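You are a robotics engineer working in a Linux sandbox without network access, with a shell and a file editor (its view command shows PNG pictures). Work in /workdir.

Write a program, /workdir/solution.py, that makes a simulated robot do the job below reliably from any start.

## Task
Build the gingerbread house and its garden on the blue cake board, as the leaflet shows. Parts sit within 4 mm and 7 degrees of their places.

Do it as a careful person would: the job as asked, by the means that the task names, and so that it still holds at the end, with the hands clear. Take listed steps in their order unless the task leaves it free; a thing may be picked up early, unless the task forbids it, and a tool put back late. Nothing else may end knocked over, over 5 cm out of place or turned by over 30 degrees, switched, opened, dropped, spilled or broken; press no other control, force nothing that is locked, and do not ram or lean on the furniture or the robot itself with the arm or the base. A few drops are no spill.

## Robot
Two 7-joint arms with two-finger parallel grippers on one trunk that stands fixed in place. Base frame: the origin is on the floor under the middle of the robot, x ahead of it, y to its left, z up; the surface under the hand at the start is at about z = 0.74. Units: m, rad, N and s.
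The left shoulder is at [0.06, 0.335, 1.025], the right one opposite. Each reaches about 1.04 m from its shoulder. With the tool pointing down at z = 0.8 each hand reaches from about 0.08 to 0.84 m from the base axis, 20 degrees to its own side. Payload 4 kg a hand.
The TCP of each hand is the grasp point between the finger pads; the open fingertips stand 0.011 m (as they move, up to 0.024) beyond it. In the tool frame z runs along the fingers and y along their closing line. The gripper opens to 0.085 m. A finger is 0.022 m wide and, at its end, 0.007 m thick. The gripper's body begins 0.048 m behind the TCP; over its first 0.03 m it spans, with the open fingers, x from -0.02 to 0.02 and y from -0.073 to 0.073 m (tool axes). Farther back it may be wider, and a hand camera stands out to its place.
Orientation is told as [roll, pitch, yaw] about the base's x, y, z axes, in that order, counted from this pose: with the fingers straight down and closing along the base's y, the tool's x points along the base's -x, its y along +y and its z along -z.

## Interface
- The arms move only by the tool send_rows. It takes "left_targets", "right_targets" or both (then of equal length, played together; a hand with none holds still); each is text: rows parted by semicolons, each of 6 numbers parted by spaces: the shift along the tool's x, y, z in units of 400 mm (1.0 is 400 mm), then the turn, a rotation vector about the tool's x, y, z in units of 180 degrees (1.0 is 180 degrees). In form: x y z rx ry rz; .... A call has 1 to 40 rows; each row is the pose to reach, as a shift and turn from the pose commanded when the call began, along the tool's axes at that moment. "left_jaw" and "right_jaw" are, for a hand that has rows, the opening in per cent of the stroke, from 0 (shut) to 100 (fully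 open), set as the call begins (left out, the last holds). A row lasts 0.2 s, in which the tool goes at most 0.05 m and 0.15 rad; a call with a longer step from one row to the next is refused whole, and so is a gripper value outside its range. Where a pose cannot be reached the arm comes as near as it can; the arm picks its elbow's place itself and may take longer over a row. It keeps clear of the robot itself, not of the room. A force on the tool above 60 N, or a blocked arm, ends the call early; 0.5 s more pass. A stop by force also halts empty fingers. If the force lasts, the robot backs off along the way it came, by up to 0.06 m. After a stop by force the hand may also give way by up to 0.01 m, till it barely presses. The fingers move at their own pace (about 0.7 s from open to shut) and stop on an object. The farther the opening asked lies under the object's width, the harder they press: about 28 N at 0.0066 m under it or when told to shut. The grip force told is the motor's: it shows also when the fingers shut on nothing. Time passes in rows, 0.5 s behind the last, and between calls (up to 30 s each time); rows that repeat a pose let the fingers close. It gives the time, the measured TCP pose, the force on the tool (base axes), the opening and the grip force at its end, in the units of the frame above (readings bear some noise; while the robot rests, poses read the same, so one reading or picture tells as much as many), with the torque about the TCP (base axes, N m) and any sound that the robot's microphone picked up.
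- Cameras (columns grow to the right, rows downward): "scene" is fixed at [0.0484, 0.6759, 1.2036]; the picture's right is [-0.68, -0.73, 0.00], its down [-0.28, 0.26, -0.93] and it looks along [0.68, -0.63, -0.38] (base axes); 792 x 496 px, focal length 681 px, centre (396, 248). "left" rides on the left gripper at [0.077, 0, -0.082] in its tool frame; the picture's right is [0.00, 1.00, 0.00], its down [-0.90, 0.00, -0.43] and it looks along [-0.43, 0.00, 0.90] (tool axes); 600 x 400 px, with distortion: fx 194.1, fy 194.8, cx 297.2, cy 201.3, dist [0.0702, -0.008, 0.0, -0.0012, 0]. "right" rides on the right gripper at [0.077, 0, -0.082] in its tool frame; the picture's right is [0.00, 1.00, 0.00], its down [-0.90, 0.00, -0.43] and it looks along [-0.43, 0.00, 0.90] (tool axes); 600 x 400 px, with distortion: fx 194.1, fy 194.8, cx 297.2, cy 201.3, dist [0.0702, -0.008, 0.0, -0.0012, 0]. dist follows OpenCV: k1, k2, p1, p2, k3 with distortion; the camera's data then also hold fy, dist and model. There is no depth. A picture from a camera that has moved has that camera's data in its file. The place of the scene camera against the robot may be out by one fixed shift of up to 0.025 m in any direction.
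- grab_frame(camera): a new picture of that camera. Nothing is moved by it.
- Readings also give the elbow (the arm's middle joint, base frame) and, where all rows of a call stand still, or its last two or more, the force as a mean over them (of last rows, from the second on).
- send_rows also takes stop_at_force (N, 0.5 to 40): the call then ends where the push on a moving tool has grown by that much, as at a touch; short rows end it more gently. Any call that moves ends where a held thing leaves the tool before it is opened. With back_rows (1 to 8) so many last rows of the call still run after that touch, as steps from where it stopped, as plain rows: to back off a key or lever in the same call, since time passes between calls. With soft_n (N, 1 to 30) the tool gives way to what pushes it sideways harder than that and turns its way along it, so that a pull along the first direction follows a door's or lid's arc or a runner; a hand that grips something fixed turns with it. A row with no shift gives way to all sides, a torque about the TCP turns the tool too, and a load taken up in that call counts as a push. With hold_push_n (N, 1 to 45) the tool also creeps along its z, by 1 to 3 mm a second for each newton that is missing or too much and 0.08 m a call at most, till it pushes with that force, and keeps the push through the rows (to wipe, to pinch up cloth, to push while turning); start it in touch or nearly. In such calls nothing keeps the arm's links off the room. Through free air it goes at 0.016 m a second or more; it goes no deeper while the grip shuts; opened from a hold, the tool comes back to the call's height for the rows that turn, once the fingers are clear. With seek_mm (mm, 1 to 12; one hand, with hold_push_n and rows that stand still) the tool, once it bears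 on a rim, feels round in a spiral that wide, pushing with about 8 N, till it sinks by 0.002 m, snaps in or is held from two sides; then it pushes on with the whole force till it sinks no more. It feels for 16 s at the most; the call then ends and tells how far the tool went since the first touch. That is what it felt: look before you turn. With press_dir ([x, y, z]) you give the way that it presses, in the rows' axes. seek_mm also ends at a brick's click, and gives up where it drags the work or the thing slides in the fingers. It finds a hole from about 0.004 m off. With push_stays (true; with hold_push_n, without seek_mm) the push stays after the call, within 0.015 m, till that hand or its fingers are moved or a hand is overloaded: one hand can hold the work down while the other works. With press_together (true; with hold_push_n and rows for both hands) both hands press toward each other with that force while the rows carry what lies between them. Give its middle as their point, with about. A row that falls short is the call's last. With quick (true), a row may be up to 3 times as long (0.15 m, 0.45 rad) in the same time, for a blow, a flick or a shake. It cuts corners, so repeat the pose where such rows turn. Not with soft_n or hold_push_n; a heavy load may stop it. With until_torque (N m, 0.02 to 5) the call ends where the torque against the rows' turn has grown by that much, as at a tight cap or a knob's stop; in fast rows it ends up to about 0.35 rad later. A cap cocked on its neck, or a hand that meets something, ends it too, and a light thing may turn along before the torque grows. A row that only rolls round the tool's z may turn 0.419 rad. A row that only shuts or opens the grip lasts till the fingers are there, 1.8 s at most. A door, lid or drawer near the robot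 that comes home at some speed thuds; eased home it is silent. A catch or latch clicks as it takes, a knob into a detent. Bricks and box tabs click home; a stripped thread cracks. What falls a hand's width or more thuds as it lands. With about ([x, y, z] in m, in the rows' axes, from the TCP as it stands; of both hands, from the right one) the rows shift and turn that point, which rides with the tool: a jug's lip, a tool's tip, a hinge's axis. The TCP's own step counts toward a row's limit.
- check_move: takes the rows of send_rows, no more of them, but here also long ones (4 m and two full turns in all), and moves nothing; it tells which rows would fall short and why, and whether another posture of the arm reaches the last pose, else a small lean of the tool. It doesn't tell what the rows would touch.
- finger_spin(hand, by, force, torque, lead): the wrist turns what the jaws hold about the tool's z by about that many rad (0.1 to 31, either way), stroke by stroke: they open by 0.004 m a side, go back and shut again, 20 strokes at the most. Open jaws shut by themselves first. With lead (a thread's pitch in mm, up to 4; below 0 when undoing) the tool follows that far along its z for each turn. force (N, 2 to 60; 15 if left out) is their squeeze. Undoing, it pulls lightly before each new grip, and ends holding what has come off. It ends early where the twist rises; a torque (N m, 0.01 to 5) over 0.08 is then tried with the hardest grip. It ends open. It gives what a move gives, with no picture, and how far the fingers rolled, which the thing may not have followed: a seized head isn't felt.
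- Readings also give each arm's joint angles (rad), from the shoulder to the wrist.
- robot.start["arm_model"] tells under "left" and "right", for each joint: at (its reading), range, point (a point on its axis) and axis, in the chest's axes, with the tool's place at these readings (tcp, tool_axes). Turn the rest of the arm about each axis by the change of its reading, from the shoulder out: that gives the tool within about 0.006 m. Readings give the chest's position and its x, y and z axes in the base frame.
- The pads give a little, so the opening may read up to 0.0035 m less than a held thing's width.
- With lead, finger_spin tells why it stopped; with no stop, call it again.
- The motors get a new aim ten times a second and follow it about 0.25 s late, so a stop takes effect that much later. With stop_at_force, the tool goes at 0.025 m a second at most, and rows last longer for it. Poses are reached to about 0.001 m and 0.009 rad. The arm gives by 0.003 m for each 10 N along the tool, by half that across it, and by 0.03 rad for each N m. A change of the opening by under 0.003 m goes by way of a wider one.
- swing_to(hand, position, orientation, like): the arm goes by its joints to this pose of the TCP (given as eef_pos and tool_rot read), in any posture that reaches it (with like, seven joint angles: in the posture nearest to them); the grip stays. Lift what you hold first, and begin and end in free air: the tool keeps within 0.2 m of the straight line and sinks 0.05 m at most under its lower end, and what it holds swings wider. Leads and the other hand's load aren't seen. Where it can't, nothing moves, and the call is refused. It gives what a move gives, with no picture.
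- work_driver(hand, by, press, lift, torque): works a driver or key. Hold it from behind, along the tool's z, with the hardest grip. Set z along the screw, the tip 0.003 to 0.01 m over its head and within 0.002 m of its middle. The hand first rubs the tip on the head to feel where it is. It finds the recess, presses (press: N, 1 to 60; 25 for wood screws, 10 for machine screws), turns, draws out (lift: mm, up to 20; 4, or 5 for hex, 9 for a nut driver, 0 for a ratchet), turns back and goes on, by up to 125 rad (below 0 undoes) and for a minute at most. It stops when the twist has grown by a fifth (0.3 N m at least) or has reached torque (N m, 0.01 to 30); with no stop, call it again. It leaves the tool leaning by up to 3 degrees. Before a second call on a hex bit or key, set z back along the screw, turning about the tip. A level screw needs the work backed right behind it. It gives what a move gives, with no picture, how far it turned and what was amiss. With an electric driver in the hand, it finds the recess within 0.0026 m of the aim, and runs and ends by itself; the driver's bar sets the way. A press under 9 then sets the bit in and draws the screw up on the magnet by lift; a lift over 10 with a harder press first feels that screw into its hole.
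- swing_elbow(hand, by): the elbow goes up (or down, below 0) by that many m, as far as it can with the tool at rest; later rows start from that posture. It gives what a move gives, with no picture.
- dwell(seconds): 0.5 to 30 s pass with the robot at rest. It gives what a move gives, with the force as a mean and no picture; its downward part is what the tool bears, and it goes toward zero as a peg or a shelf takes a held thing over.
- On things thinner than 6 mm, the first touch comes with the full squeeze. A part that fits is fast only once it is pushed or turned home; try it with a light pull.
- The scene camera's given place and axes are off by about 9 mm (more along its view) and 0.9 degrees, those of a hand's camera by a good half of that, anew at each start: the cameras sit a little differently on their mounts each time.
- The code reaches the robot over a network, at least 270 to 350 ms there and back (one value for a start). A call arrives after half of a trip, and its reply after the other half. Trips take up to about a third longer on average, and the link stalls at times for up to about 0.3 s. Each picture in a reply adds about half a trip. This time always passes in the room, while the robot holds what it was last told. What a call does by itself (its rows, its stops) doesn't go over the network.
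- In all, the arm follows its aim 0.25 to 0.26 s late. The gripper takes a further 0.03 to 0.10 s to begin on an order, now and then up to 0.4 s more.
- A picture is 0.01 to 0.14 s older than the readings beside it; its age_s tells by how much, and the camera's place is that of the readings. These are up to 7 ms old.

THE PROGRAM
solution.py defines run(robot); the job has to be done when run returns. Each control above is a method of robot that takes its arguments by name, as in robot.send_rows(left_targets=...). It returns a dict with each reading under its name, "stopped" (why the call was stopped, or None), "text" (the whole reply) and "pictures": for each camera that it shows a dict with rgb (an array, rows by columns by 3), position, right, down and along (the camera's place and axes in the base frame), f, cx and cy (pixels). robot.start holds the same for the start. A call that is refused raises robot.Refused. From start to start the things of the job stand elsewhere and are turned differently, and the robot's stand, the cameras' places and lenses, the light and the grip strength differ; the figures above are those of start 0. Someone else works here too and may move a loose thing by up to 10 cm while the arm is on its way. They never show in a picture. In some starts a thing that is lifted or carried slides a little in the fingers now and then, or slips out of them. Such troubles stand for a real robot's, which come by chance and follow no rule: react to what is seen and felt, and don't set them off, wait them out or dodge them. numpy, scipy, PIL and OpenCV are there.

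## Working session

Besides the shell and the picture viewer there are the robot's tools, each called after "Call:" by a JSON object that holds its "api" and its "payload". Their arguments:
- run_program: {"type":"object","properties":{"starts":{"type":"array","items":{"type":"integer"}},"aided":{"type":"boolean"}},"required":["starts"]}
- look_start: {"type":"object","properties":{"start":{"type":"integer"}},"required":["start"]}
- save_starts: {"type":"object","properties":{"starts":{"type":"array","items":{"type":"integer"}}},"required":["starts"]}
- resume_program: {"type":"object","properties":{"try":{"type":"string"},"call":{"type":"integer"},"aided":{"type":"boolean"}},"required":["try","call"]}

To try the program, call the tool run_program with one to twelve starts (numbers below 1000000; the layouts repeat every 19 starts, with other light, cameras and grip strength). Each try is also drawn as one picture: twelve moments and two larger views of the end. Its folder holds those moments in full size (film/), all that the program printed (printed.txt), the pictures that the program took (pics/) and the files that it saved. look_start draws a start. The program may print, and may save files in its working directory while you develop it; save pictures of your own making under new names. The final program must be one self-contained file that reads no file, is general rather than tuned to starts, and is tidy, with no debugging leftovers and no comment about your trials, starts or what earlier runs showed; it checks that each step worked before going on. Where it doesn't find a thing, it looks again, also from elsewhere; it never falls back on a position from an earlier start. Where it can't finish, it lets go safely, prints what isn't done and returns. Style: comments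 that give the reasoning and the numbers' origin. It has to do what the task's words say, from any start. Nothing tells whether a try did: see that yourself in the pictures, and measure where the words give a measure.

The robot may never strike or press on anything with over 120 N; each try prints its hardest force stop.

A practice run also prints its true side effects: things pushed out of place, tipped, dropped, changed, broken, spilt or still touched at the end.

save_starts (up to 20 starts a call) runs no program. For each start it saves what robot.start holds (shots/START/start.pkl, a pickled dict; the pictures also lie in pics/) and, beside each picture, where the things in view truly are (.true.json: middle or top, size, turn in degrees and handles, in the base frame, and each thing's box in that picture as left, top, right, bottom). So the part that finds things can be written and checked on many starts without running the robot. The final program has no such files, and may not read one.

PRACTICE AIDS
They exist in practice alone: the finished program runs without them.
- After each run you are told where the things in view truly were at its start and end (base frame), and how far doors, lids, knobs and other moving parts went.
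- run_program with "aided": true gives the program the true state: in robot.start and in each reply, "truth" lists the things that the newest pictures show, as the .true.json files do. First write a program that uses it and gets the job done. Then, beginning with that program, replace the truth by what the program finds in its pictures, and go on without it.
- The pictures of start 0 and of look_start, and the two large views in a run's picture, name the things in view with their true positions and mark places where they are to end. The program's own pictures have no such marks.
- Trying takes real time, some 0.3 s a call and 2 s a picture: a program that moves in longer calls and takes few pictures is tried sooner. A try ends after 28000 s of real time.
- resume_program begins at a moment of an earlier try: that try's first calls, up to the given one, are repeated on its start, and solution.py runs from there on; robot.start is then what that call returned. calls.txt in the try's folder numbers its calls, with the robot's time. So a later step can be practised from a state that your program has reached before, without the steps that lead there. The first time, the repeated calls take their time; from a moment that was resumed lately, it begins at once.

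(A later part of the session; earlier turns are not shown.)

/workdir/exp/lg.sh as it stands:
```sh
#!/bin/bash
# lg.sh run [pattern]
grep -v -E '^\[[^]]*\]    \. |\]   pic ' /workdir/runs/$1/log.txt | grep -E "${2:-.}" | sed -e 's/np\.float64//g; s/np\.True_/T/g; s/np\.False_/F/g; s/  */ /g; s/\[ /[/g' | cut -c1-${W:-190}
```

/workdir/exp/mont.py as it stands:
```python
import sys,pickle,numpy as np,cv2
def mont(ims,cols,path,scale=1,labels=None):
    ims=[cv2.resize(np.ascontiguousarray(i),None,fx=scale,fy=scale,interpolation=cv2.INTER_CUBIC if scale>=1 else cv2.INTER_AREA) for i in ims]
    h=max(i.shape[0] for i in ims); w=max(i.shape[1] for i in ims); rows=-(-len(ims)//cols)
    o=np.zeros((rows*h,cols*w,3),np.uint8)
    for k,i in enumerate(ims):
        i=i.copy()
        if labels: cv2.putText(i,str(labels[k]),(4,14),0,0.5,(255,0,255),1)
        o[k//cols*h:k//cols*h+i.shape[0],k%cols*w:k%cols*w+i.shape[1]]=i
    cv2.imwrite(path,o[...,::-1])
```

```bash
cd /workdir && bash exp/lg.sh 013_start6 | sed -n 30,110p; sed -n 258,286p src/30_vision.py
```

```text
[159 r478 c123 s245] PUT left lollipop [-80. -35. 0.]
[171 r504 c124 s261] measure lollipop True [24, 25] moved [-0.9 1.1 1. 1.9 1.3 0.8] blur 0.65 fit 187 0.63 credit 1.05 1048 (0.8s)
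[171 r505 c126 s261] follow cake board True [24, 25] moved [0.9 -0.3 -0.1 -0. -0. -0.2] [537. 0.75] (0.2s)
[171 r505 c126 s261] PUT left lollipop [-80. -35. 0.]
[175 r517 c128 s268] measure lollipop True [26, 27] moved [-0.1 0. -0.2 0. -0.1 0.2] blur 0.66 fit 200 0.56 credit 0.96 1302 (1.6s)
[178 r523 c129 s274] measure lollipop True [26, 27, 28] moved [-0.4 0. -0.3 -0.1 0.2 -0.1] blur 0.53 fit 289 0.68 credit 0.94 1596 (0.6s)
[178 r524 c130 s274] audit [26, 27, 28] [('roof panel', -0.06, 127)]
[178 r525 c131 s274] follow cake board True [26, 27, 28] moved [-0.3 0.1 0.1 -0. 0. 0. ] [859. 0.77] (0.3s)
[178 r526 c132 s274] PUT left lollipop [-80. -35. 0.]
[205 r571 c133 s313] measure lollipop True [29, 30] moved [-0.6 -0.6 -1.1 0.3 0.8 0.3] blur 0.65 fit 173 0.69 credit 1.14 626 (0.8s)
[205 r573 c135 s313] follow cake board True [29, 30] moved [-1.2 -0.2 0.1 -0. -0. 0.2] [1048. 0.83] (0.3s)
[205 r573 c135 s313] PUT left lollipop [-80. -35. 0.]
[217 r601 c136 s334] measure lollipop True [31, 32] moved [-0.3 1.5 0.7 -0.2 -2. 0.8] blur 0.72 fit 202 0.66 credit 1.11 321 (0.8s)
[224 r617 c138 s345] measure lollipop True [31, 32, 33] moved [-0.8 0.9 0.7 0.1 -1.1 0.2] blur 0.52 fit 271 0.62 credit 0.97 1338 (1.8s)
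[224 r619 c139 s345] audit [31, 32, 33] [('pointed tree half', 0.05, 154)]
[224 r620 c141 s345] follow cake board True [31, 32, 33] moved [0.3 -0. 0.3 -0. -0. -0. ] [1549. 0.81] (0.4s)
[224 r621 c141 s345] PUT left lollipop [-80. -35. 0.]
[240 r656 c143 s375] measure lollipop True [34, 35] moved [0.5 1.3 0.4 0.8 -0.8 -0.3] blur 0.71 fit 148 0.66 credit 0.68 873 (0.8s)
[243 r664 c145 s380] measure lollipop True [34, 35, 36] moved [0.5 1.5 0.1 0.7 -1.3 -0.1] blur 0.56 fit 216 0.31 credit 0.70 1092 (1.7s)
[243 r665 c146 s380] audit [34, 35, 36] [('forked tree half', -0.02, 360), ('pointed tree half', -0.1, 271), ('pointed tree half', -0.21, 170)]
[243 r666 c147 s380] follow cake board True [34, 35, 36] moved [0.2 -0.1 -0.2 0.1 0.1 0. ] [1472. 0.75] (0.3s)
[243 r667 c148 s380] choose lollipop inf left (0.0s)
[243 r667 c148 s380] T no hand can take the lollipop where it lies
[243 r668 c149 s380] choose lollipop inf left (0.0s)
[243 r668 c149 s380] T no hand can take the lollipop where it lies
[243 r669 c150 s380] choose lollipop inf left (0.0s)
[243 r669 c150 s380] T no hand can take the lollipop where it lies
[247 r683 c152 s389] measure lollipop True [37, 38] moved [0. 0.2 0.2 0.1 0. -0.3] blur 0.34 fit 183 0.60 credit 0.73 815 (1.6s)
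[249 r689 c153 s389] measure lollipop True [39, 40] moved [0. 0.5 0.5 0.2 0.3 -0.5] blur 0.66 fit 180 0.53 credit 0.67 846 (1.5s)
[259 r711 c156 s406] measure lollipop True [41, 42] moved [-2.5 2.6 0.4 -3.9 4. 0.4] blur 1.14 fit 173 0.57 credit 0.71 723 (1.6s)
[259 r711 c156 s406] TRIAL 1 tilt 7 off [-0.08 -0.06 -0.4 ] lean [0.31 -5.5 ] w 22.5 25.9 tool z -0.55 y 0.28
[267 r727 c157 s419] measure lollipop True [43, 44] moved [-0.8 1.7 0. 1.2 1.8 -1.7] blur 0.67 fit 181 0.61 credit 0.64 639 (1.5s)
[276 r749 c159 s432] measure lollipop True [45, 46] moved [-2. 3.9 1. 4. 1.3 -0.3] blur 1.00 fit 155 0.55 credit 0.62 603 (1.5s)
[276 r749 c159 s432] TRIAL 2 tilt 0 off [-0.01 -1.03 -0.89] lean [-4.24 1.07] w 23.1 23.1 tool z -0.59 y 0.18
[284 r762 c161 s444] measure lollipop True [47, 48] moved [-0.4 -0.1 -0.1 -0.6 0. -0.6] blur 0.65 fit 173 0.55 credit 0.64 332 (1.5s)
[294 r781 c162 s458] measure lollipop True [49, 50] moved [-0.4 1.6 1.1 2.1 -5.7 1.4] blur 1.01 fit 187 0.48 credit 0.79 563 (1.5s)
[294 r781 c162 s458] TRIAL 3 tilt 8 off [0.1 -0.2 -1. ] lean [1.41 5.23] w 22.8 22.8 tool z -0.64 y 0.21
[302 r793 c164 s470] measure lollipop True [51, 52] moved [0.7 -0.3 -0.6 -0.8 -0.1 -1. ] blur 0.65 fit 165 0.54 credit 0.69 477 (1.5s)
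[311 r811 c166 s483] measure lollipop True [53, 54] moved [0.7 0.8 0.3 0.3 -1.7 -0.6] blur 3.28 fit 156 0.56 credit 0.67 576 (1.5s)
[311 r811 c166 s483] TRIAL 4 tilt 0 off [-0.17 -0.68 -0.46] lean [0.9 1.2] w 22.7 26.2 tool z -0.60 y 0.28
[318 r824 c167 s493] measure lollipop True [55, 56] moved [-0.7 0.5 -0.3 0. 0.7 -0.8] blur 0.67 fit 164 0.65 credit 0.55 473 (1.5s)
[327 r846 c169 s506] measure lollipop True [57, 58] moved [0.5 0.6 0.7 0.3 -1.7 -0.6] blur 3.28 fit 166 0.46 credit 0.63 685 (1.2s)
[327 r846 c169 s506] TRIAL 0 tilt 0 off [0.31 0.16 -0.86] lean [0.64 1.35] w 22.8 22.8 tool z -0.59 y 0.29
[334 r860 c171 s516] measure lollipop True [59, 60] moved [-1.1 -0.1 0.2 -1. 1.7 -1.4] blur 0.67 fit 170 0.60 credit 0.43 445 (1.5s)
[344 r882 c172 s530] measure lollipop True [61, 62] moved [0.8 1.1 0.5 0.8 -1.9 -0.5] blur 3.28 fit 147 0.39 credit 0.62 601 (1.4s)
[344 r882 c172 s530] TRIAL 1 tilt 0 off [-0.41 -0.36 -0.82] lean [0.45 1.81] w 23.0 26.0 tool z -0.58 y 0.28
[352 r897 c174 s542] measure lollipop True [63, 64] moved [-1.8 0.9 -0.4 2.5 4.5 -2.2] blur 0.71 fit 167 0.64 credit 0.67 491 (1.6s)
[362 r915 c175 s556] measure lollipop True [65, 66] moved [1.1 1.2 0.5 -3.3 -7.2 -1.1] blur 3.28 fit 145 0.70 credit 0.75 510 (0.8s)
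[362 r915 c175 s556] TRIAL 2 tilt 8 off [-0.43 0.14 -0.66] lean [7.38 2.16] w 22.9 23.0 tool z -0.65 y 0.28
[369 r928 c177 s566] measure lollipop True [67, 68] moved [-0.6 0.7 0.1 -0.2 0.2 -0.6] blur 0.75 fit 121 0.17 credit 0.75 885 (1.5s)
[377 r945 c178 s578] measure lollipop True [69, 70] moved [0.7 1.7 0.8 8. -4.3 -1.3] blur 3.29 fit 148 0.40 credit 0.65 886 (1.5s)
[377 r945 c178 s578] TRIAL 3 tilt 8 off [-0.16 -0.3 -0.58] lean [-1.52 8.73] w 22.9 22.9 tool z -0.55 y 0.32
[385 r958 c180 s590] measure lollipop True [71, 72] moved [-0.5 -0.1 -0.2 -0.5 0.3 -0.3] blur 0.75 fit 130 0.45 credit 0.74 686 (1.5s)
[396 r977 c182 s605] measure lollipop True [73, 74] moved [-0.4 -0. 0.1 -0.5 0. -0.5] blur 3.29 fit 155 0.45 credit 0.68 794 (1.4s)
[396 r977 c182 s605] TRIAL 4 tilt 0 off [-0.29 0.06 -0.33] lean [-0.13 -0.37] w 22.9 25.6 tool z -0.54 y 0.45
[404 r992 c183 s617] measure lollipop True [75, 76] moved [-0.2 -0.5 -0. -1.8 0.5 0.7] blur 0.87 fit 132 0.38 credit 0.82 790 (1.4s)
[413 r1012 c184 s630] measure lollipop True [77, 78] moved [-0.2 0.3 -0.3 0.3 -0.9 -0.1] blur 3.28 fit 146 0.66 credit 0.62 752 (0.8s)
[413 r1012 c184 s630] TRIAL 0 tilt 0 off [0.58 -0.54 -0.03] lean [0.12 0.41] w 22.6 22.6 tool z -0.55 y 0.42
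[421 r1026 c186 s641] measure lollipop True [79, 80] moved [-0.1 0.5 0.2 0.1 0.5 -0.4] blur 0.75 fit 140 0.34 credit 0.82 774 (1.5s)
[431 r1045 c188 s656] measure lollipop True [81, 82] moved [-0.1 0.5 -0.5 0.2 0.3 0.1] blur 3.30 fit 135 0.50 credit 0.56 692 (1.5s)
[431 r1045 c188 s656] TRIAL 1 tilt 0 off [0.16 0.48 0.12] lean [-0.79 0.07] w 22.7 25.8 tool z -0.57 y 0.41
[439 r1058 c189 s667] measure lollipop True [83, 84] moved [-0.4 -0.3 0.1 -1.2 -0.2 0.3] blur 0.83 fit 139 0.55 credit 0.79 642 (1.5s)
[449 r1082 c191 s681] measure lollipop True [85, 86] moved [-0.6 -0.1 0.5 -0.2 0.7 0.1] blur 3.29 fit 137 0.56 credit 0.56 590 (1.5s)
[449 r1082 c191 s681] TRIAL 2 tilt 0 off [-0.01 -0.59 -0.71] lean [-0.67 -0.61] w 22.5 22.5 tool z -0.58 y 0.40
[457 r1096 c193 s693] measure lollipop True [87, 88] moved [0.1 0.2 0. -0.1 -1.3 -1. ] blur 0.90 fit 124 0.41 credit 0.79 761 (1.5s)
[467 r1116 c195 s708] measure lollipop True [89, 90] moved [-0.6 -0.4 -0.6 0. 1. 0.4] blur 3.29 fit 139 0.50 credit 0.60 751 (1.6s)
[467 r1116 c195 s708] TRIAL 3 tilt 0 off [-0.08 -0.48 0.08] lean [-1.08 -0.53] w 22.6 22.6 tool z -0.58 y 0.40
[475 r1130 c196 s720] measure lollipop True [91, 92] moved [0.8 -0.2 0.3 -1.1 -1.4 0.3] blur 0.93 fit 110 0.55 credit 0.71 756 (1.5s)
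[486 r1152 c198 s735] measure lollipop True [93, 94] moved [0. 0.5 -0.6 -0.1 -0. 0.4] blur 3.29 fit 132 0.24 credit 0.62 806 (1.5s)
[486 r1152 c198 s735] TRIAL 4 tilt 0 off [-0.54 0.28 0.24] lean [0.06 -0.07] w 22.5 25.6 tool z -0.57 y 0.38
[494 r1165 c200 s747] measure lollipop True [95, 96] moved [-0.5 0. 0.3 -1.1 0.3 -0.3] blur 0.89 fit 134 0.53 credit 0.73 881 (1.4s)
[503 r1184 c201 s759] measure lollipop True [97, 98] moved [-0. 0.3 -0.3 0.4 0.5 -0.2] blur 3.30 fit 133 0.44 credit 0.59 817 (1.5s)
[503 r1184 c201 s759] TRIAL 0 tilt 0 off [0.22 0.2 -0.09] lean [-0.65 -0.24] w 22.1 22.1 tool z -0.59 y 0.37
[511 r1196 c203 s771] measure lollipop True [99, 100] moved [-0.3 0.6 -0.2 -0. -1. -0.3] blur 0.90 fit 115 0.16 credit 0.73 825 (1.4s)
[521 r1215 c205 s785] measure lollipop True [101, 102] moved [-0.2 0.1 0.1 -3.2 -4.5 0.3] blur 3.29 fit 133 0.17 credit 0.70 923 (1.5s)
[521 r1215 c205 s785] TRIAL 1 tilt 7 off [-0.1 -0.39 -0.33] lean [5.12 -0.28] w 22.5 25.7 tool z -0.58 y 0.38
[529 r1228 c206 s797] measure lollipop False [103, 104] moved [-0. -0. -0. -0. -0. -0.] blur 9.16 fit 113 0.26 credit 0.78 976 (1.4s)
[539 r1249 c208 s813] measure lollipop True [105, 106] moved [0.5 1.4 -0.1 4. -5.9 0.5] blur 3.29 fit 148 0.62 credit 0.74 1421 (1.4s)
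[539 r1249 c208 s813] TRIAL 2 tilt 8 off [1.07 1.3 0.52] lean [3.68 6.64] w 22.6 22.6 tool z -0.49 y 0.38
[547 r1261 c209 s824] measure lollipop True [107, 108] moved [-1.3 0.8 0.1 0.2 1.6 -0.1] blur 1.03 fit 117 0.22 credit 0.75 1093 (1.5s)
[553 r1271 c210 s833] MISSED [-3.84 2.74 9.4 ]
                weight[np.ix_(columns[u], columns[u])] = sure
                pull[columns[u]] = sure @ twist(inv(u.pose) @ before)
            for index, slopes, offset, clear, look in blocks:
                trust = clear / PIXEL ** 2 / (1 + ((offset - slopes @ step[index]) / tolerance / 2) ** 2) ** 2
                weights = weighed(slopes, trust, look)
                weight[np.ix_(index, index)] += weights @ slopes
                pull[index] += weights @ offset
            step = np.linalg.solve(weight, pull)
        for u in unknown:
            u.pose = u.pose @ untwist(step[columns[u]])
    doubt = inv(weight)
    for u in unknown:
        u.doubt = doubt[np.ix_(columns[u], columns[u])]
    return [(shown, found / max(shown, 1)) for shown, found in tally.values()]


def blur_of(shape, doubt):
    """The standard deviation of the shape's worst known key point."""
    slopes = np.concatenate([np.broadcast_to(np.eye(3), (len(shape.keys), 3, 3)),
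                             np.cross(shape.keys[:, None], np.eye(3))], -1)
    return np.sqrt(np.einsum('kij,jl,kil->k', slopes, doubt, slopes).max())


def foreseen(view, body, bodies):
    """The blur that would be left of a body's pose after a picture from this view."""
    points, outward, look = view.outline(body, bodies, 2)
    slopes = view.slopes(body, points, outward)[2]
    return blur_of(body.shape, inv(inv(body.doubt) + weighed(slopes, np.full(len(look), 1 / PIXEL ** 2), look) @ slopes))
```

```bash
cd /workdir && grep -n "right" runs/013_start3/log.txt | sed -n 38,75p | cut -c1-210
```

```text
57:[92 r137 c7 s117]   pic 17 right
58:[94 r140 c7 s121]    . send_rows right 10  [ 410.3 -113.5 1013.1] q [1.18 0.22 0.18 1.96 0.74 1.03 0.93] F [0.7, -0.1, -0.3] w 0.0851  
59:[96 r143 c7 s124]    . send_rows right 10  [ 376.9 -132.7 1014.4] q [1.08 0.28 0.28 1.73 0.32 1.29 0.45] F [-0.3, -0.4, -0.7] w 0.0851  
60:[98 r146 c7 s128]    . send_rows right 10  [ 343.  -152.6 1014.6] q [ 1.02  0.4   0.47  1.58  0.03  1.57 -0.16] F [0.4, 0.2, -0.6] w 0.0851  
61:[100 r149 c7 s131]    . send_rows right 10  [ 330.5 -203.  1013.7] q [ 0.92  0.51  0.66  1.57 -0.1   1.74 -0.57] F [0.3, -0.6, 0.5] w 0.0851  
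62:[102 r152 c7 s134]    . send_rows right 11  [ 450.3 -480.   975.7] q [ 0.13  0.37  0.69  1.72 -0.26  1.15  0.64] F [0.5, 0.0, -0.3] w 0.0851  
109:[139 r414 c115 s179] choose lollipop 5.0 right (1.4s)
110:[139 r414 c115 s179] TAKE right lollipop w23.9 at [-19.  -7.  60.] z [ 0.87  0.33 -0.36] y [ 0.5 -0.7  0.5] lean 15 wider (np.float64(0.0),)  [ 518. -352.  757.]
111:[140 r432 c115 s211]    . send_rows right 1 {'right_jaw': 42.35} [ 450.9 -479.5  976.6] q [ 0.14  0.37  0.69  1.72 -0.26  1.15  0.63] F [-0.1, -0.4, -0.2] w 0.0359  
112:[142 r436 c115 s214]    . send_rows right 9  [ 549.8 -395.   890.6] q [ 0.17  0.83  0.76  1.33 -0.6   1.46 -0.17] F [-1.0, -0.1, 0.1] w 0.0359  
113:[143 r437 c115 s216]    . swing_elbow right 1 {'by': 0.03} [ 549.8 -395.2  891.1] q [-0.08  0.74  0.25  1.32 -0.29  1.34 -0.41] F [-0.1, 0.2, -0.4] w 0.0359  
114:[144 r440 c115 s216]   pic 22 right
115:[146 r443 c116 s219]    . send_rows right 3  [ 538.2 -382.9  823.3] q [-0.07  0.81  0.23  1.45 -0.31  1.16 -0.38] F [0.2, 0.1, 0.7] w 0.0359  
116:[147 r445 c116 s219]   pic 23 right
118:[148 r448 c117 s222]    . send_rows right 1  [ 536.1 -381.2  824.1] q [-0.07  0.8   0.23  1.46 -0.32  1.15 -0.39] F [-0.7, 0.0, 1.0] w 0.0359  
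119:[149 r449 c117 s223]    . send_rows right 1  [ 534.9 -381.6  823.2] q [-0.05  0.8   0.24  1.47 -0.31  1.14 -0.4 ] F [-0.4, -0.3, -0.1] w 0.0359  
120:[150 r451 c117 s224]    . send_rows right 1  [ 534.2 -382.2  823.2] q [-0.07  0.8   0.23  1.47 -0.32  1.15 -0.39] F [0.5, 0.6, -0.1] w 0.0359  
121:[151 r453 c117 s227]    . send_rows right 9 {'stop_at_force': 7} [ 525.6 -372.7  780. ] q [-0.05  0.85  0.22  1.54 -0.34  1.03 -0.38] F [1.3, -1.0, -0.9] w 0.0359  
122:[152 r454 c117 s228]    . send_rows right 1  [ 526.3 -373.6  779.8] q [-0.05  0.85  0.22  1.53 -0.34  1.03 -0.38] F [0.1, -0.8, 0.4] w 0.0359  
123:[153 r455 c117 s229]    . send_rows right 1  [ 526.3 -373.5  779.8] q [-0.05  0.85  0.22  1.53 -0.34  1.03 -0.38] F [-0.5, -0.5, 0.1] w 0.0359  
124:[154 r456 c117 s230]    . send_rows right 1  [ 526.3 -373.5  779.8] q [-0.05  0.85  0.22  1.53 -0.34  1.03 -0.38] F [0.6, 0.2, -0.2] w 0.0359  
125:[155 r457 c117 s231]    . send_rows right 1 {'right_jaw': 0.0} [ 526.3 -373.5  779.8] q [-0.05  0.85  0.22  1.53 -0.34  1.03 -0.38] F [-0.5, 0.1, -0.6] w 0.0229  
127:[156 r460 c117 s233]    . send_rows right 5  [ 526.1 -374.3  807.1] q [-0.05  0.8   0.23  1.52 -0.32  1.08 -0.39] F [-0.1, -0.3, -1.0] w 0.0229  
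128:[156 r460 c117 s233] PUT right lollipop [-80. -35.   0.]
133:[165 r478 c118 s247]    . send_rows right 9  [ 534.4 -309.6  940.2] q [ 0.05  0.48  0.18  1.61 -0.28  1.07 -0.36] F [0.8, 0.5, -0.6] w 0.0229  
134:[167 r481 c118 s249]    . send_rows right 5  [ 548.2 -215.3  941.7] q [ 0.24  0.34  0.09  1.88 -0.22  0.57 -0.3 ] F [-0.1, -0.5, -0.3] w 0.0229  
135:[169 r485 c118 s251]    . send_rows right 5  [ 558.3 -121.8  938.4] q [ 0.88  0.38  0.48  2.06  0.16  0.11 -0.63] F [0.5, 0.2, -0.4] w 0.0229  
136:[170 r486 c118 s253]    . swing_elbow right 1 {'by': 0.01} [ 558.5 -121.8  938.8] q [ 0.88  0.38  0.48  2.06  0.16  0.11 -0.62] F [0.0, -0.3, 0.3] w 0.0229  
137:[172 r489 c118 s255]    . send_rows right 4  [571.5 -46.7 941.6] q [ 1.44  0.67  0.99  2.07  0.14 -0.11 -0.69] F [0.4, -0.8, 0.4] w 0.0229  
138:[173 r494 c118 s259]    . swing_elbow right 1 {'by': 0.04} [571.4 -46.5 941.6] q [ 1.11  0.52  0.47  2.06 -1.18 -0.33  0.74] F [0.3, 0.0, 0.1] w 0.0229  
139:[175 r497 c118 s262]    . send_rows right 9  [582.4  47.8 849.8] q [ 1.31  1.02  0.45  1.89 -1.16 -0.74  0.62] F [-0.6, -0.2, -0.7] w 0.0229  
140:[176 r499 c118 s262]   pic 24 right
151:[187 r526 c125 s280] PUT right lollipop [-80. -35.   0.]
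152:[189 r532 c125 s288]    . send_rows right 10  [587.3  56.6 852.5] q [ 1.2   1.14  0.22  1.27 -2.03 -1.17  1.34] F [-0.8, -0.3, -0.4] w 0.0229  
153:[190 r534 c125 s288]   pic 27 right
161:[197 r559 c132 s304]    . send_rows right 3  [590.   59.2 852.4] q [ 1.14  1.25  0.19  0.94 -2.18 -1.42  1.47] F [1.0, -0.2, 0.2] w 0.0229  
162:[198 r560 c132 s305]    . send_rows right 1  [589.5  60.1 852.5] q [ 1.15  1.25  0.19  0.95 -2.18 -1.42  1.46] F [0.1, -0.4, -0.2] w 0.0229  
163:[199 r561 c132 s306]    . send_rows right 1  [589.5  58.7 852.7] q [ 1.14  1.25  0.19  0.94 -2.19 -1.42  1.47] F [0.7, 0.6, -0.6] w 0.0229  
```

```bash
cd /workdir && cat exp/dry.py; cat exp/emu.py; cat exp/ed.py; cat exp/kin.py
```

```text
"""kinematic dry run, vision stubbed"""
exec(open('exp/dev.py').read())
from lay import things
import resource,traceback
class Dry(FakeRobot):
    class Refused(Exception): pass
    def __init__(s,lens): super().__init__(lens); s.rows=0; s.calls=0; s.pics=0
def dry_call(a,control,**k):
    a.robot.calls+=1
    if control=='send_rows':
        r=np.array([x.split() for x in k[a.name+'_targets'].split(';')],float)*np.repeat((400,np.pi),3); a.robot.rows+=len(r)
        a.tool=a.tool@untwist(r[-1]); a.joints[6]=a.posture(a.tool)[3]; a.elbow=a.bones(a.tool)[0]
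        if a.name+'_jaw' in k: a.width=k[a.name+'_jaw']*.85 or a.want
    return False
Arm.wound=lambda a:False; Arm.call=dry_call; Arm.lift_elbow=lambda a:None
Dry.check_move=lambda s,**k:{}
def dpic(a): a.robot.pics+=1; return a.view(a.tool)
Arm.picture=dpic
def measure(b,views,bodies,hint=None):
    for v in views:
        P,O,K=v.outline(b,bodies,2); S=v.slopes(b,P,O)[2]
        b.doubt=inv(inv(b.doubt)+weighed(S,np.full(len(K),1/PIXEL**2),K)@S)
    return True
credit=lambda *a:(1,1000)
Scene.audit=lambda s,v:None; Scene.follow=lambda s,*a:True; Scene.recount=lambda s,*a:None
_take=Job.take
def take(s,arm,body,grip,width,*a):
    arm.want=width; T=body.place()@grip
    print('   take',arm.name,body.shape.name,'w%.0f'%width,'at',grip[:3,3].round(),'z',grip[:3,2].round(2),'y',grip[:3,1].round(1),'lean %.0f'%np.degrees(np.arccos(-T[2,2])),'wider',a and round(a[0]),'HANDOVER %s'%T[:3,3].round() if body.arm else '',flush=True)
    _take(s,arm,body,grip,width,*a)
Job.take=take
_ch=Job.choose
def ch(s,*a):
    t=time.time(); r=_ch(s,*a); VERB and print('      choose %.1f %s %.1fs'%(r[0],r[2].name,time.time()-t)); return r
Job.choose=ch
_let=Job.let_go
def let(s,arm):
    b=arm.held
    if b.arm is arm: print('   put',b.shape.name,'lean %.0f'%np.degrees(np.arccos(-arm.tool[2,2])),'blur %.2f'%blur_of(b.shape,b.doubt),'cost %.1f'%s.landing(arm,b.place()[None])[0],'t%.0f'%time.process_time(),flush=True)
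    _let(s,arm)
Job.let_go=let
def world(n):
    T=things(n); J=Job(Dry(pickle.load(open('runs/009_start0/lens.pkl','rb'))))
    for a in J.arms: a.joints=a.joints.astype(float); a.tool=J.home(a); a.elbow=a.bones(a.tool)[0]; a.joints[6]=a.posture(a.tool)[3]
    b=[t for t in T if 'board' in t['name']][0]; J.board=Body(BOARD,shift((b['centre'][0]*1000,b['centre'][1]*1000,752))@spin(b['yaw']))
    x=max(carried(J.board.pose,BOARD.keys)[:,0].max()+40,900)
    J.bodies=[J.board,leaflet(shift((x,J.board.pose[1,3],740)),227)]
    d=[t for t in T if 'door' in t['name']][0]; f=sorted([t for t in T if 'fence' in t['name']],key=lambda t:-t['centre'][1]); g=[t for t in T if 'gate' in t['name']]
    R=shift(np.r_[np.array(d['centre'][:2])*1000,748])@spin(d['yaw'])@shift((0,-130,0))
    Tr=shift(np.r_[np.array(g[0]['centre'][:2])*1000,748])@spin(g[0]['yaw']) if g else shift(np.r_[np.array(f[0]['centre'][:2])*1000,748])@spin(f[0]['yaw'])@shift((-26,-70,0))
    for sh,at in((RACK,R),(TRAY,Tr)): J.bodies+=[Body(sh,at)]+[Body(s,at@p,spreads(.3,.003)) for s,p in PACKED[sh]]
    roofs=[t for t in T if 'roof' in t['name']]
    for t in roofs: J.bodies.append(Body(ROOF,shift(np.r_[np.array(t['centre'][:2])*1000,761.6])@spin(t['yaw'])@spin(90,X),spreads(.3,.003)))
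    for t in [t for t in T if 'lolli' in t['name']]: J.bodies.append(Body(LOLLIPOP,shift(np.array(t['centre'])*1000+Z*1.5)@spin(RANDOM.uniform(0,360))@spin(79,X)@shift((0,0,-32)),spreads(.3,.003)))
    c=[t for t in T if 'chim' in t['name']]; p=np.array(c[0]['centre'][:2])*1000 if c else carried(Tr,np.array([[270,100,0.]]))[0,:2]
    J.bodies.append(Body(CHIMNEY,shift((*p,740))@spin(RANDOM.uniform(0,360)) if n%2 else shift((*p,753))@spin(RANDOM.uniform(0,360))@spin(90,X)@shift((0,0,-23)),spreads(.3,.003)))
    return J
VERB=0
if __name__=='__main__':
  VERB=int(os.environ.get('V',0))
  for n in map(int,sys.argv[1:]):
    J=world(n); print('== layout',n,'missing',[s.name for s in J.missing()]); 
    for sh in J.missing(): STEPS[:]=[[p for p in st if p[0] is not sh] for st in STEPS]
    for k in range(90):
        try:
            if not J.advance(): break
        except Trouble as e:
            print('   TROUBLE',e); J.failures+=1
            if J.failures>3: break
    print('== done',n,not sum(J.open_places(),[]),'calls',J.arms[0].robot.calls,'rows',J.arms[0].robot.rows,'pics',J.arms[0].robot.pics,'cpu %.0f'%time.process_time(),'MB',resource.getrusage(0).ru_maxrss//1024)
import sys; sys.path.insert(0,'/workdir/exp')
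import pickle,re,numpy as np
from kin import fk
from scipy.spatial.transform import Rotation as Rot
np.set_printoptions(suppress=True,linewidth=200,precision=2)
run='006_start4'
S=pickle.load(open(f'runs/{run}/log.pkl','rb'))['start']
Q={h:np.array(S[h+'_joint angles']) for h in('left','right')}
for line in list(open(f'runs/{run}/log.txt'))[:75]:
    m=re.match(r'(go|swing) (left|right)',line)
    if not m: continue
    h=m[2]; q1=np.array(eval(re.search(r'(q |\] )(\[[^\]]*,[^\]]*\])',line)[2])); q=Q[h].copy(); Q[h]=q1
    if m[1]=='swing': continue
    M=S['arm_model'][h]; p0,R0,_,_=fk(M,q); p1,R1,_,_=fk(M,q1); w=Rot.from_matrix(R0.T@R1).as_rotvec(); lo,hi=np.array(M['range']).T
    if np.abs(q-q1).max()<.3 or np.linalg.norm(w)>3.1: continue
    for t in np.linspace(0,1,30):
        for _ in range(2):
            p,R,A,P=fk(M,q); e=np.r_[p0+(p1-p0)*t-p,Rot.from_matrix(R0@Rot.from_rotvec(w*t).as_matrix()@R.T).as_rotvec()]
            J=np.r_[np.cross(A,p-P).T,A.T]; q=np.clip(q+J.T@np.linalg.solve(J@J.T+1e-4*np.eye(6),e),lo,hi)
    print(h,q1,q-q1)
def sub(f,a,b,n=1):
    f=[g for g in __import__('glob').glob('/workdir/src/*.py') if f in g][0] if '/' not in f else f
    s=open(f).read(); assert s.count(a)>=1,(f,a); open(f,'w').write(s.replace(a,b) if n==0 else s.replace(a,b,n))
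def between(f,a,b,new):
    f=[g for g in __import__('glob').glob('/workdir/src/*.py') if f in g][0] if '/' not in f else f
    s=open(f).read(); i=s.index(a); j=s.index(b,i+1) if b else len(s); open(f,'w').write(s[:i]+new+s[j:])
import numpy as np
from scipy.spatial.transform import Rotation as Rot
def fk(m,q):
    R=np.eye(3); t=np.zeros(3); A=[];Pn=[]
    for a,p,q0,qi in zip(np.array(m['axis']),np.array(m['point']),m['at'],q):
        A.append(R@a); Pn.append(R@p+t)
        Q=Rot.from_rotvec(a/np.linalg.norm(a)*(qi-q0)).as_matrix(); t=t+R@(p-Q@p); R=R@Q
    return R@np.array(m['tcp'])+t+[0,0,1.0248],R@np.array(m['tool_axes']).T,np.array(A),np.array(Pn)+[0,0,1.0248]
```

```bash
cd /workdir && sed -n 140,168p runs/013_start5/log.txt | cut -c1-250; cat exp/show.py; cat exp/tr.py; python exp/tr.py 013_start5 lolli 29 30 31 32 33
```

```text
[168 r517 c122 s272]    . send_rows left 1  [598.3 168.4 854. ] q [-0.36  0.96 -0.19  1.83 -1.44  1.01  2.28] F [-0.2, 0.1, 0.8] w 0.0223  
[169 r519 c122 s274]    . send_rows left 7 {'stop_at_force': 7} [598.3 168.6 829.2] q [-0.36  1.02 -0.19  1.81 -1.46  1.    2.33] F [0.5, 0.6, -0.7] w 0.0223  
[170 r521 c122 s276]    . send_rows left 6 {'stop_at_force': 7} [598.2 169.  815.7] q [-0.37  1.06 -0.2   1.81 -1.48  1.    2.38] F [0.4, -0.2, 0.0] w 0.0223  
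[171 r522 c122 s278]    . send_rows left 5 {'stop_at_force': 4} [598.2 168.6 813. ] q [-0.37  1.06 -0.19  1.8  -1.47  1.    2.36] F [-0.7, 0.1, 1.8] w 0.0223  
[172 r524 c122 s278]   pic 27 right
[173 r526 c122 s278]   pic 28 left
[173 r526 c123 s278] follow cake board True [27, 28] moved [-0.3 -0.2  0.1  0.  -0.   0. ] [940.     0.79] (0.3s)
[173 r527 c123 s278] measure lollipop True [27, 28] moved [ 0.9  2.9 -1.2  2.  -0.9 -0.9] blur 1.24 fit 160 0.92 credit 0.94 1430 (0.7s)
[173 r527 c123 s278] RELEASE lollipop 0.64 [ 0.6  2.2 -1.1  2.  -0.9 -1.1]
[174 r529 c123 s282]    . send_rows left 1 {'left_jaw': 42.35} [598.3 168.6 811.9] q [-0.36  1.06 -0.19  1.8  -1.47  1.    2.36] F [0.5, -0.5, 0.6] w 0.036  
[175 r530 c123 s284]    . send_rows left 8  [584.2 207.6 829.2] q [-0.43  1.01 -0.16  1.83 -1.39  1.05  2.33] F [0.8, -0.4, 0.4] w 0.036  
[176 r532 c123 s284]   pic 29 right
[177 r534 c123 s284]   pic 30 left
[177 r534 c124 s284] follow cake board True [29, 30] moved [-0.4  0.1  0.2 -0.  -0.  -0.1] [1020.      0.81] (0.3s)
[177 r536 c126 s284] measure lollipop True [29, 30] moved [-0.3 -0.2  0.1 -0.2  0.9 -0.1] blur 1.01 fit 189 0.89 credit 0.94 1154 (0.4s)
[177 r536 c126 s284] put SITS lollipop 0.58 [ 0.2  2.  -1.1  1.8 -0.  -1.1] (8.6s)
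[177 r537 c126 s284] choose lollipop 0.5 left (0.0s)
[177 r537 c126 s284] TAKE left lollipop w23.9 at [ 1. -0. 69.] z [-0.06 -0.   -1.  ] y [ 0.8 -0.6 -0. ] lean 4 wider (np.float64(0.0),)  [605. 151. 784.]
[179 r540 c127 s291]    . send_rows left 9  [593.3 190.6 859.9] q [-0.13  0.76  0.06  1.77 -1.2   0.93  1.13] F [-0.2, -0.7, -0.3] w 0.036  
[181 r542 c127 s295]    . send_rows left 10  [603.3 170.5 898.1] q [ 0.35  0.68  0.45  1.52 -0.8   1.05 -0.4 ] F [-0.3, 0.1, -0.3] w 0.036  
[183 r544 c127 s298]    . send_rows left 10  [613.2 152.1 933.7] q [ 0.64  0.87  0.81  1.07 -0.61  1.49 -1.64] F [-0.5, 0.6, -0.9] w 0.036  
[184 r545 c127 s300]    . swing_elbow left 1 {'by': 0.03} [613.3 152.4 933.7] q [ 0.46  0.79  0.38  1.06 -0.29  1.4  -1.82] F [-0.3, -0.2, -0.9] w 0.036  
[185 r547 c127 s300]   pic 31 left
[187 r550 c127 s304]    . send_rows left 2  [608.3 148.8 866.6] q [ 0.47  0.84  0.36  1.2  -0.32  1.21 -1.8 ] F [-0.6, 0.1, -0.1] w 0.036  
[188 r552 c127 s304]   pic 32 left
[188 r553 c128 s304] measure lollipop True [32] moved [ 0.2 -1.1  0.5  0.2  0.   0. ] blur 1.61 fit 78 0.95 credit 0.99 580 (0.2s)
[189 r555 c128 s307]    . send_rows left 1  [611.1 150.1 866. ] q [ 0.47  0.85  0.36  1.17 -0.32  1.24 -1.8 ] F [-1.0, 1.2, -0.3] w 0.036  
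[190 r556 c128 s308]    . send_rows left 1  [611.3 149.3 865.6] q [ 0.47  0.85  0.36  1.18 -0.31  1.23 -1.8 ] F [-0.6, 0.4, -1.2] w 0.036  
[191 r557 c128 s309]    . send_rows left 1  [612.1 149.5 866.3] q [ 0.47  0.85  0.36  1.18 -0.31  1.23 -1.8 ] F [-0.7, -0.9, 0.1] w 0.036  
"""show.py run shape n... : draws the shape's bodies as the program had them just after each picture (snapshot of the next picture if +)"""
exec(open('exp/dev.py').read())
run,name=sys.argv[1:3]; ns=sys.argv[3:]
A,V=vload(run,[int(n.rstrip('+'))+k for n in ns for k in (0,1)]); ims=[]
for n in ns:
    v=V[int(n.rstrip('+'))]; B=V[v.n+1].bodies if n[-1]=='+' else v.bodies
    bs=[b for b in B if b.shape.name.startswith(name)]
    b=min(bs,key=lambda b:(b.arm is None,norm(carried(b.place(v),b.shape.middle[None])[0]-v.tools[v.arm][:3,3])))
    if os.environ.get('AT'): b=min(bs,key=lambda b:norm(carried(b.place(v),b.shape.middle[None])[0]-eval(os.environ['AT'])))
    m=carried(b.place(v),b.shape.middle[None])[0]
    t=min([t for t in v.truth or [] if name in t['name']],key=lambda t:norm(np.array(t['centre'])*1000-m),default=None)
    print(n,v.arm.name,'held' if b.arm else '',m.round(1),'truth',t and (t['centre'],t['yaw'],t.get('tilt')),'credit %.2f %d'%credit(b,[v],B))
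    ims.append(fitto(draw(v,[b],B,3,pad=int(os.environ.get('PAD',20))),400,330))
mont(ims,3,'tmp/o.png',labels=ns)
"""tr.py run name n...: truth of the nearest thing relative to the board's place"""
import pickle,sys,numpy as np
run,name=sys.argv[1:3]
for n in sys.argv[3:]:
    p=pickle.load(open(f'/workdir/runs/{run}/v{int(n):03d}.pkl','rb'))
    print(n,[(np.round(np.array(t['centre'])*1000).astype(int).tolist(),t['yaw'],t.get('tilt')) for t in p['truth'] if name in t['name']])
29 [([566, -448, 748], 66.0, 80), ([606, 149, 784], 158.0, 0)]
30 [([566, -448, 748], 66.0, 80), ([606, 149, 784], 158.0, 0)]
31 [([566, -448, 748], 66.0, 80), ([606, 149, 784], 158.0, 0)]
32 [([566, -448, 748], 66.0, 80), ([606, 149, 784], 158.0, 0)]
33 [([566, -448, 748], 66.0, 80), ([605, 146, 810], 160.0, 3)]
```

```bash
cd /workdir && export OMP_NUM_THREADS=1 OPENBLAS_NUM_THREADS=1 && cat exp/dev.py && PAD=60 AT='np.array([606,149,784])' python exp/show.py 013_start5 lolli 29+ 30+ 31 32 32+ 33
```

```text
"""offline helpers: loads src/*.py into this namespace"""
import glob,pickle,sys,time,os
for f in sorted(glob.glob('/workdir/src/*.py')): exec(compile(open(f).read(),f,'exec'))
sys.path.insert(0,'/workdir/exp')
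from mont import mont
np.set_printoptions(suppress=True,linewidth=200,precision=2)
class FakeArm:
    def __init__(s,name,lens): s.name=name; s.lens=lens; s.whites=[]; s.mount=Body(None,MOUNT,spreads((6,6,9),.012)); s.side=1 if name=='left' else -1
def tool_of(l,h): return pose(Rotation.from_euler('xyz',l[h+'_tool_rot']).as_matrix()@np.diag([-1,1,-1]),np.array(l[h+'_eef_pos'])*1000)
def load(run,usecam=1):
    L=pickle.load(open(f'/workdir/runs/{run}/log.pkl','rb'))
    A={h:FakeArm(h,L['start']['pictures'][h]) for h in('left','right')}
    V=[]
    for l in L['log']:
        if l['cam']=='scene': continue
        p=l['reply']['pictures'][l['cam']]; tools={A[h]:tool_of(l['last'],h) for h in A}
        c=pose(np.array([p['right'],p['down'],p['along']]).T,np.array(p['position'])*1000)@inv(MOUNT)
        if usecam==1: tools[A[l['cam']]]=c
        if usecam==2: tools[A[l['cam']]][:3,:3]=c[:3,:3]
        v=View(A[l['cam']],tools,{A[h]:l['last'][h+'_width']*1000 for h in A},p['rgb']); v.arm.whites.append(white_of(v.rgb)); v.tag=l['tag']; v.given=c; V.append(v)
    return A,V,L['start']['truth']
def draw(v,movers,bodies=(),scale=3,crop=True,reach=2,pad=15):
    im=cv2.resize(v.rgb,None,fx=scale,fy=scale,interpolation=cv2.INTER_CUBIC); allp=[]
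    for b in movers:
        P,O,K=v.outline(b,list({*bodies,*movers}))
        if not len(P): continue
        px,w,_,_=v.slopes(b,P,O); off,cl=v.offsets(px,w,K,reach); allp.append(px)
        for p,o,c,wi in zip(px,off,cl,w):
            q=tuple(np.round((p+.5)*scale-.5).astype(int).tolist())
            cv2.circle(im,q,1,(0,255,0) if c>.3 and abs(o)<1 else (0,255,255) if c>.3 else (255,0,255),-1)
    if crop and allp:
        a=np.vstack(allp); lo=np.maximum(a.min(0)-pad,0).astype(int)*scale; hi=(a.max(0)+pad).astype(int)*scale; im=im[lo[1]:hi[1],lo[0]:hi[0]]
    return im
def fitto(im,w,h):
    s=min(w/im.shape[1],h/im.shape[0]); return cv2.resize(im,None,fx=s,fy=s,interpolation=cv2.INTER_AREA if s<1 else cv2.INTER_CUBIC)
def ortho(v,at,ur,vr,res,step=10):
    U,W=np.meshgrid(np.arange(*ur,res),np.arange(vr[1],vr[0],-res))
    uv=v.pixels(carried(inv(v.camera)@at,np.stack([U,W,0*U],-1)))[0].astype(np.float32)
    im=cv2.remap(v.rgb,uv[...,0],uv[...,1],cv2.INTER_CUBIC)
    for a in range(-(-ur[0]//step)*step,ur[1],step):
        x=round((a-ur[0])/res)
        if a%(2*step)==0: cv2.putText(im,str(a),(x-10,10),0,.35,(0,0,255),1)
        for b in range(-(-vr[0]//step)*step,vr[1],step):
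            y=round((vr[1]-b)/res); cv2.circle(im,(x,y),1,(255,0,255) if (a%50 or b%50) else (0,255,0),-1)
    for b in range(-(-vr[0]//(2*step))*2*step,vr[1],2*step): cv2.putText(im,str(b),(0,round((vr[1]-b)/res)+4),0,.35,(0,0,255),1)
    return im
def tpose(t): return shift(np.array(t['centre'])*1000)@spin(t['yaw'])
def cal(run):
    A,V,T=load(run); bp,M=pickle.load(open('/workdir/tmp/cal.pkl','rb'))[run,1]
    for h in A: A[h].mount.pose=M[h]
    return A,V,T,Body(BOARD,bp)
def resid(v,b,bodies=(),reach=2):
    P,O,K=v.outline(b,list({*bodies,b}))
    if not len(P): return np.zeros((0,9))
    px,w,J,_=v.slopes(b,P,O); off,cl=v.offsets(px,w,K,reach); sc=norm(J[:,:3],axis=1)
    return np.c_[P,O,K,off/sc,sc][(cl>.3)&(np.abs(off)<1.6)]
SH={'gingerbread wall':WALL,'gingerbread door gable':DOOR,'gingerbread window gable':WINDOW,'forked tree half':FORKED,'pointed tree half':POINTED,'gingerbread fence':FENCE,'gingerbread gate':GATE}
def plates(T): return [Body(SH[t['name']],tpose(t)@shift((0,0,-SH[t['name']].box[1,2]/2)),spreads(3,.03)) for t in T if t['name'] in SH]
def racks(T):
    w=sorted([t for t in T if t['name']=='gingerbread wall'],key=lambda t:t['centre'][0])[0]; g=[t for t in T if 'gate' in t['name']][0]
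    return [Body(RACK,tpose(w)@shift((0,0,-28))),Body(TRAY,tpose(g)@shift((0,0,-22.5)))]
NAMED={s.name:s for s in PARTS+[BOARD,RACK,TRAY]}
class FakeRobot:
    def __init__(s,lens):
        s.start={'pictures':lens,'chest position':[0,0,1.025]}
        for h,sd in(('left',1),('right',-1)):
            s.start.update({h+'_tool_rot':[0,0,0],h+'_eef_pos':[.4,.47*sd,1.],h+'_width':.085,h+'_joint angles':[0]*7,h+'_elbow':[0,0,0]})
def bodies_of(snap,A):
    out=[]
    for name,at,arm,box in snap:
        if name=='leaflet': b=leaflet(at,box[1,1])
        elif name in NAMED: b=Body(NAMED[name],at,spreads(3,.03))
        else: continue
        b.arm=A.get(arm); out.append(b)
    return out
def vload(run,which=None):
    d=glob.glob(f'/workdir/runs/{run}')[0]; R=FakeRobot(pickle.load(open(d+'/lens.pkl','rb')))
    A={h:Arm(R,h) for h in('left','right')}; A['left'].other=A['right']; A['right'].other=A['left']
    F=sorted(glob.glob(d+'/v[0-9]*.pkl')); V={}
    last=pickle.load(open(F[-1],'rb')); mounts=pickle.load(open(d+'/end.pkl','rb'))['mounts'] if os.path.exists(d+'/end.pkl') else last['mounts']
    for h in A: A[h].mount.pose=mounts[h]
    for f in F:
        n=int(os.path.basename(f)[1:-4])
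        if which is not None and n not in which: continue
        p=pickle.load(open(f,'rb')); v=View(A[p['arm']],{A[h]:t for h,t in p['tools'].items()},{A[h]:w for h,w in p['widths'].items()},p['rgb'])
        v.arm.whites.append(p['white']); v.n=n; v.truth=p['truth']; v.bodies=bodies_of(p['bodies'],A); V[n]=v
    return A,V
def wload(run,A,name='end.pkl'):
    p=pickle.load(open(f'/workdir/runs/{run}/{name}','rb')); return bodies_of(p['bodies'] if isinstance(p,dict) else p,A)
29+ right  [604.5 150.1 783.8] truth ([0.606, 0.149, 0.784], 158.0, 0) credit 0.90 618
30+ left  [604.9 150.6 784. ] truth ([0.606, 0.149, 0.784], 158.0, 0) credit 0.96 508
31 left  [604.9 150.6 784. ] truth ([0.606, 0.149, 0.784], 158.0, 0) credit 0.84 293
32 left  [604.9 150.6 784. ] truth ([0.606, 0.149, 0.784], 158.0, 0) credit 0.88 532
32+ left held [606.5 149.1 828.7] truth ([0.606, 0.149, 0.784], 158.0, 0) credit -1.07 850
33 left held [605.4 148.  810.4] truth ([0.605, 0.146, 0.81], 160.0, 3) credit 1.05 826
```

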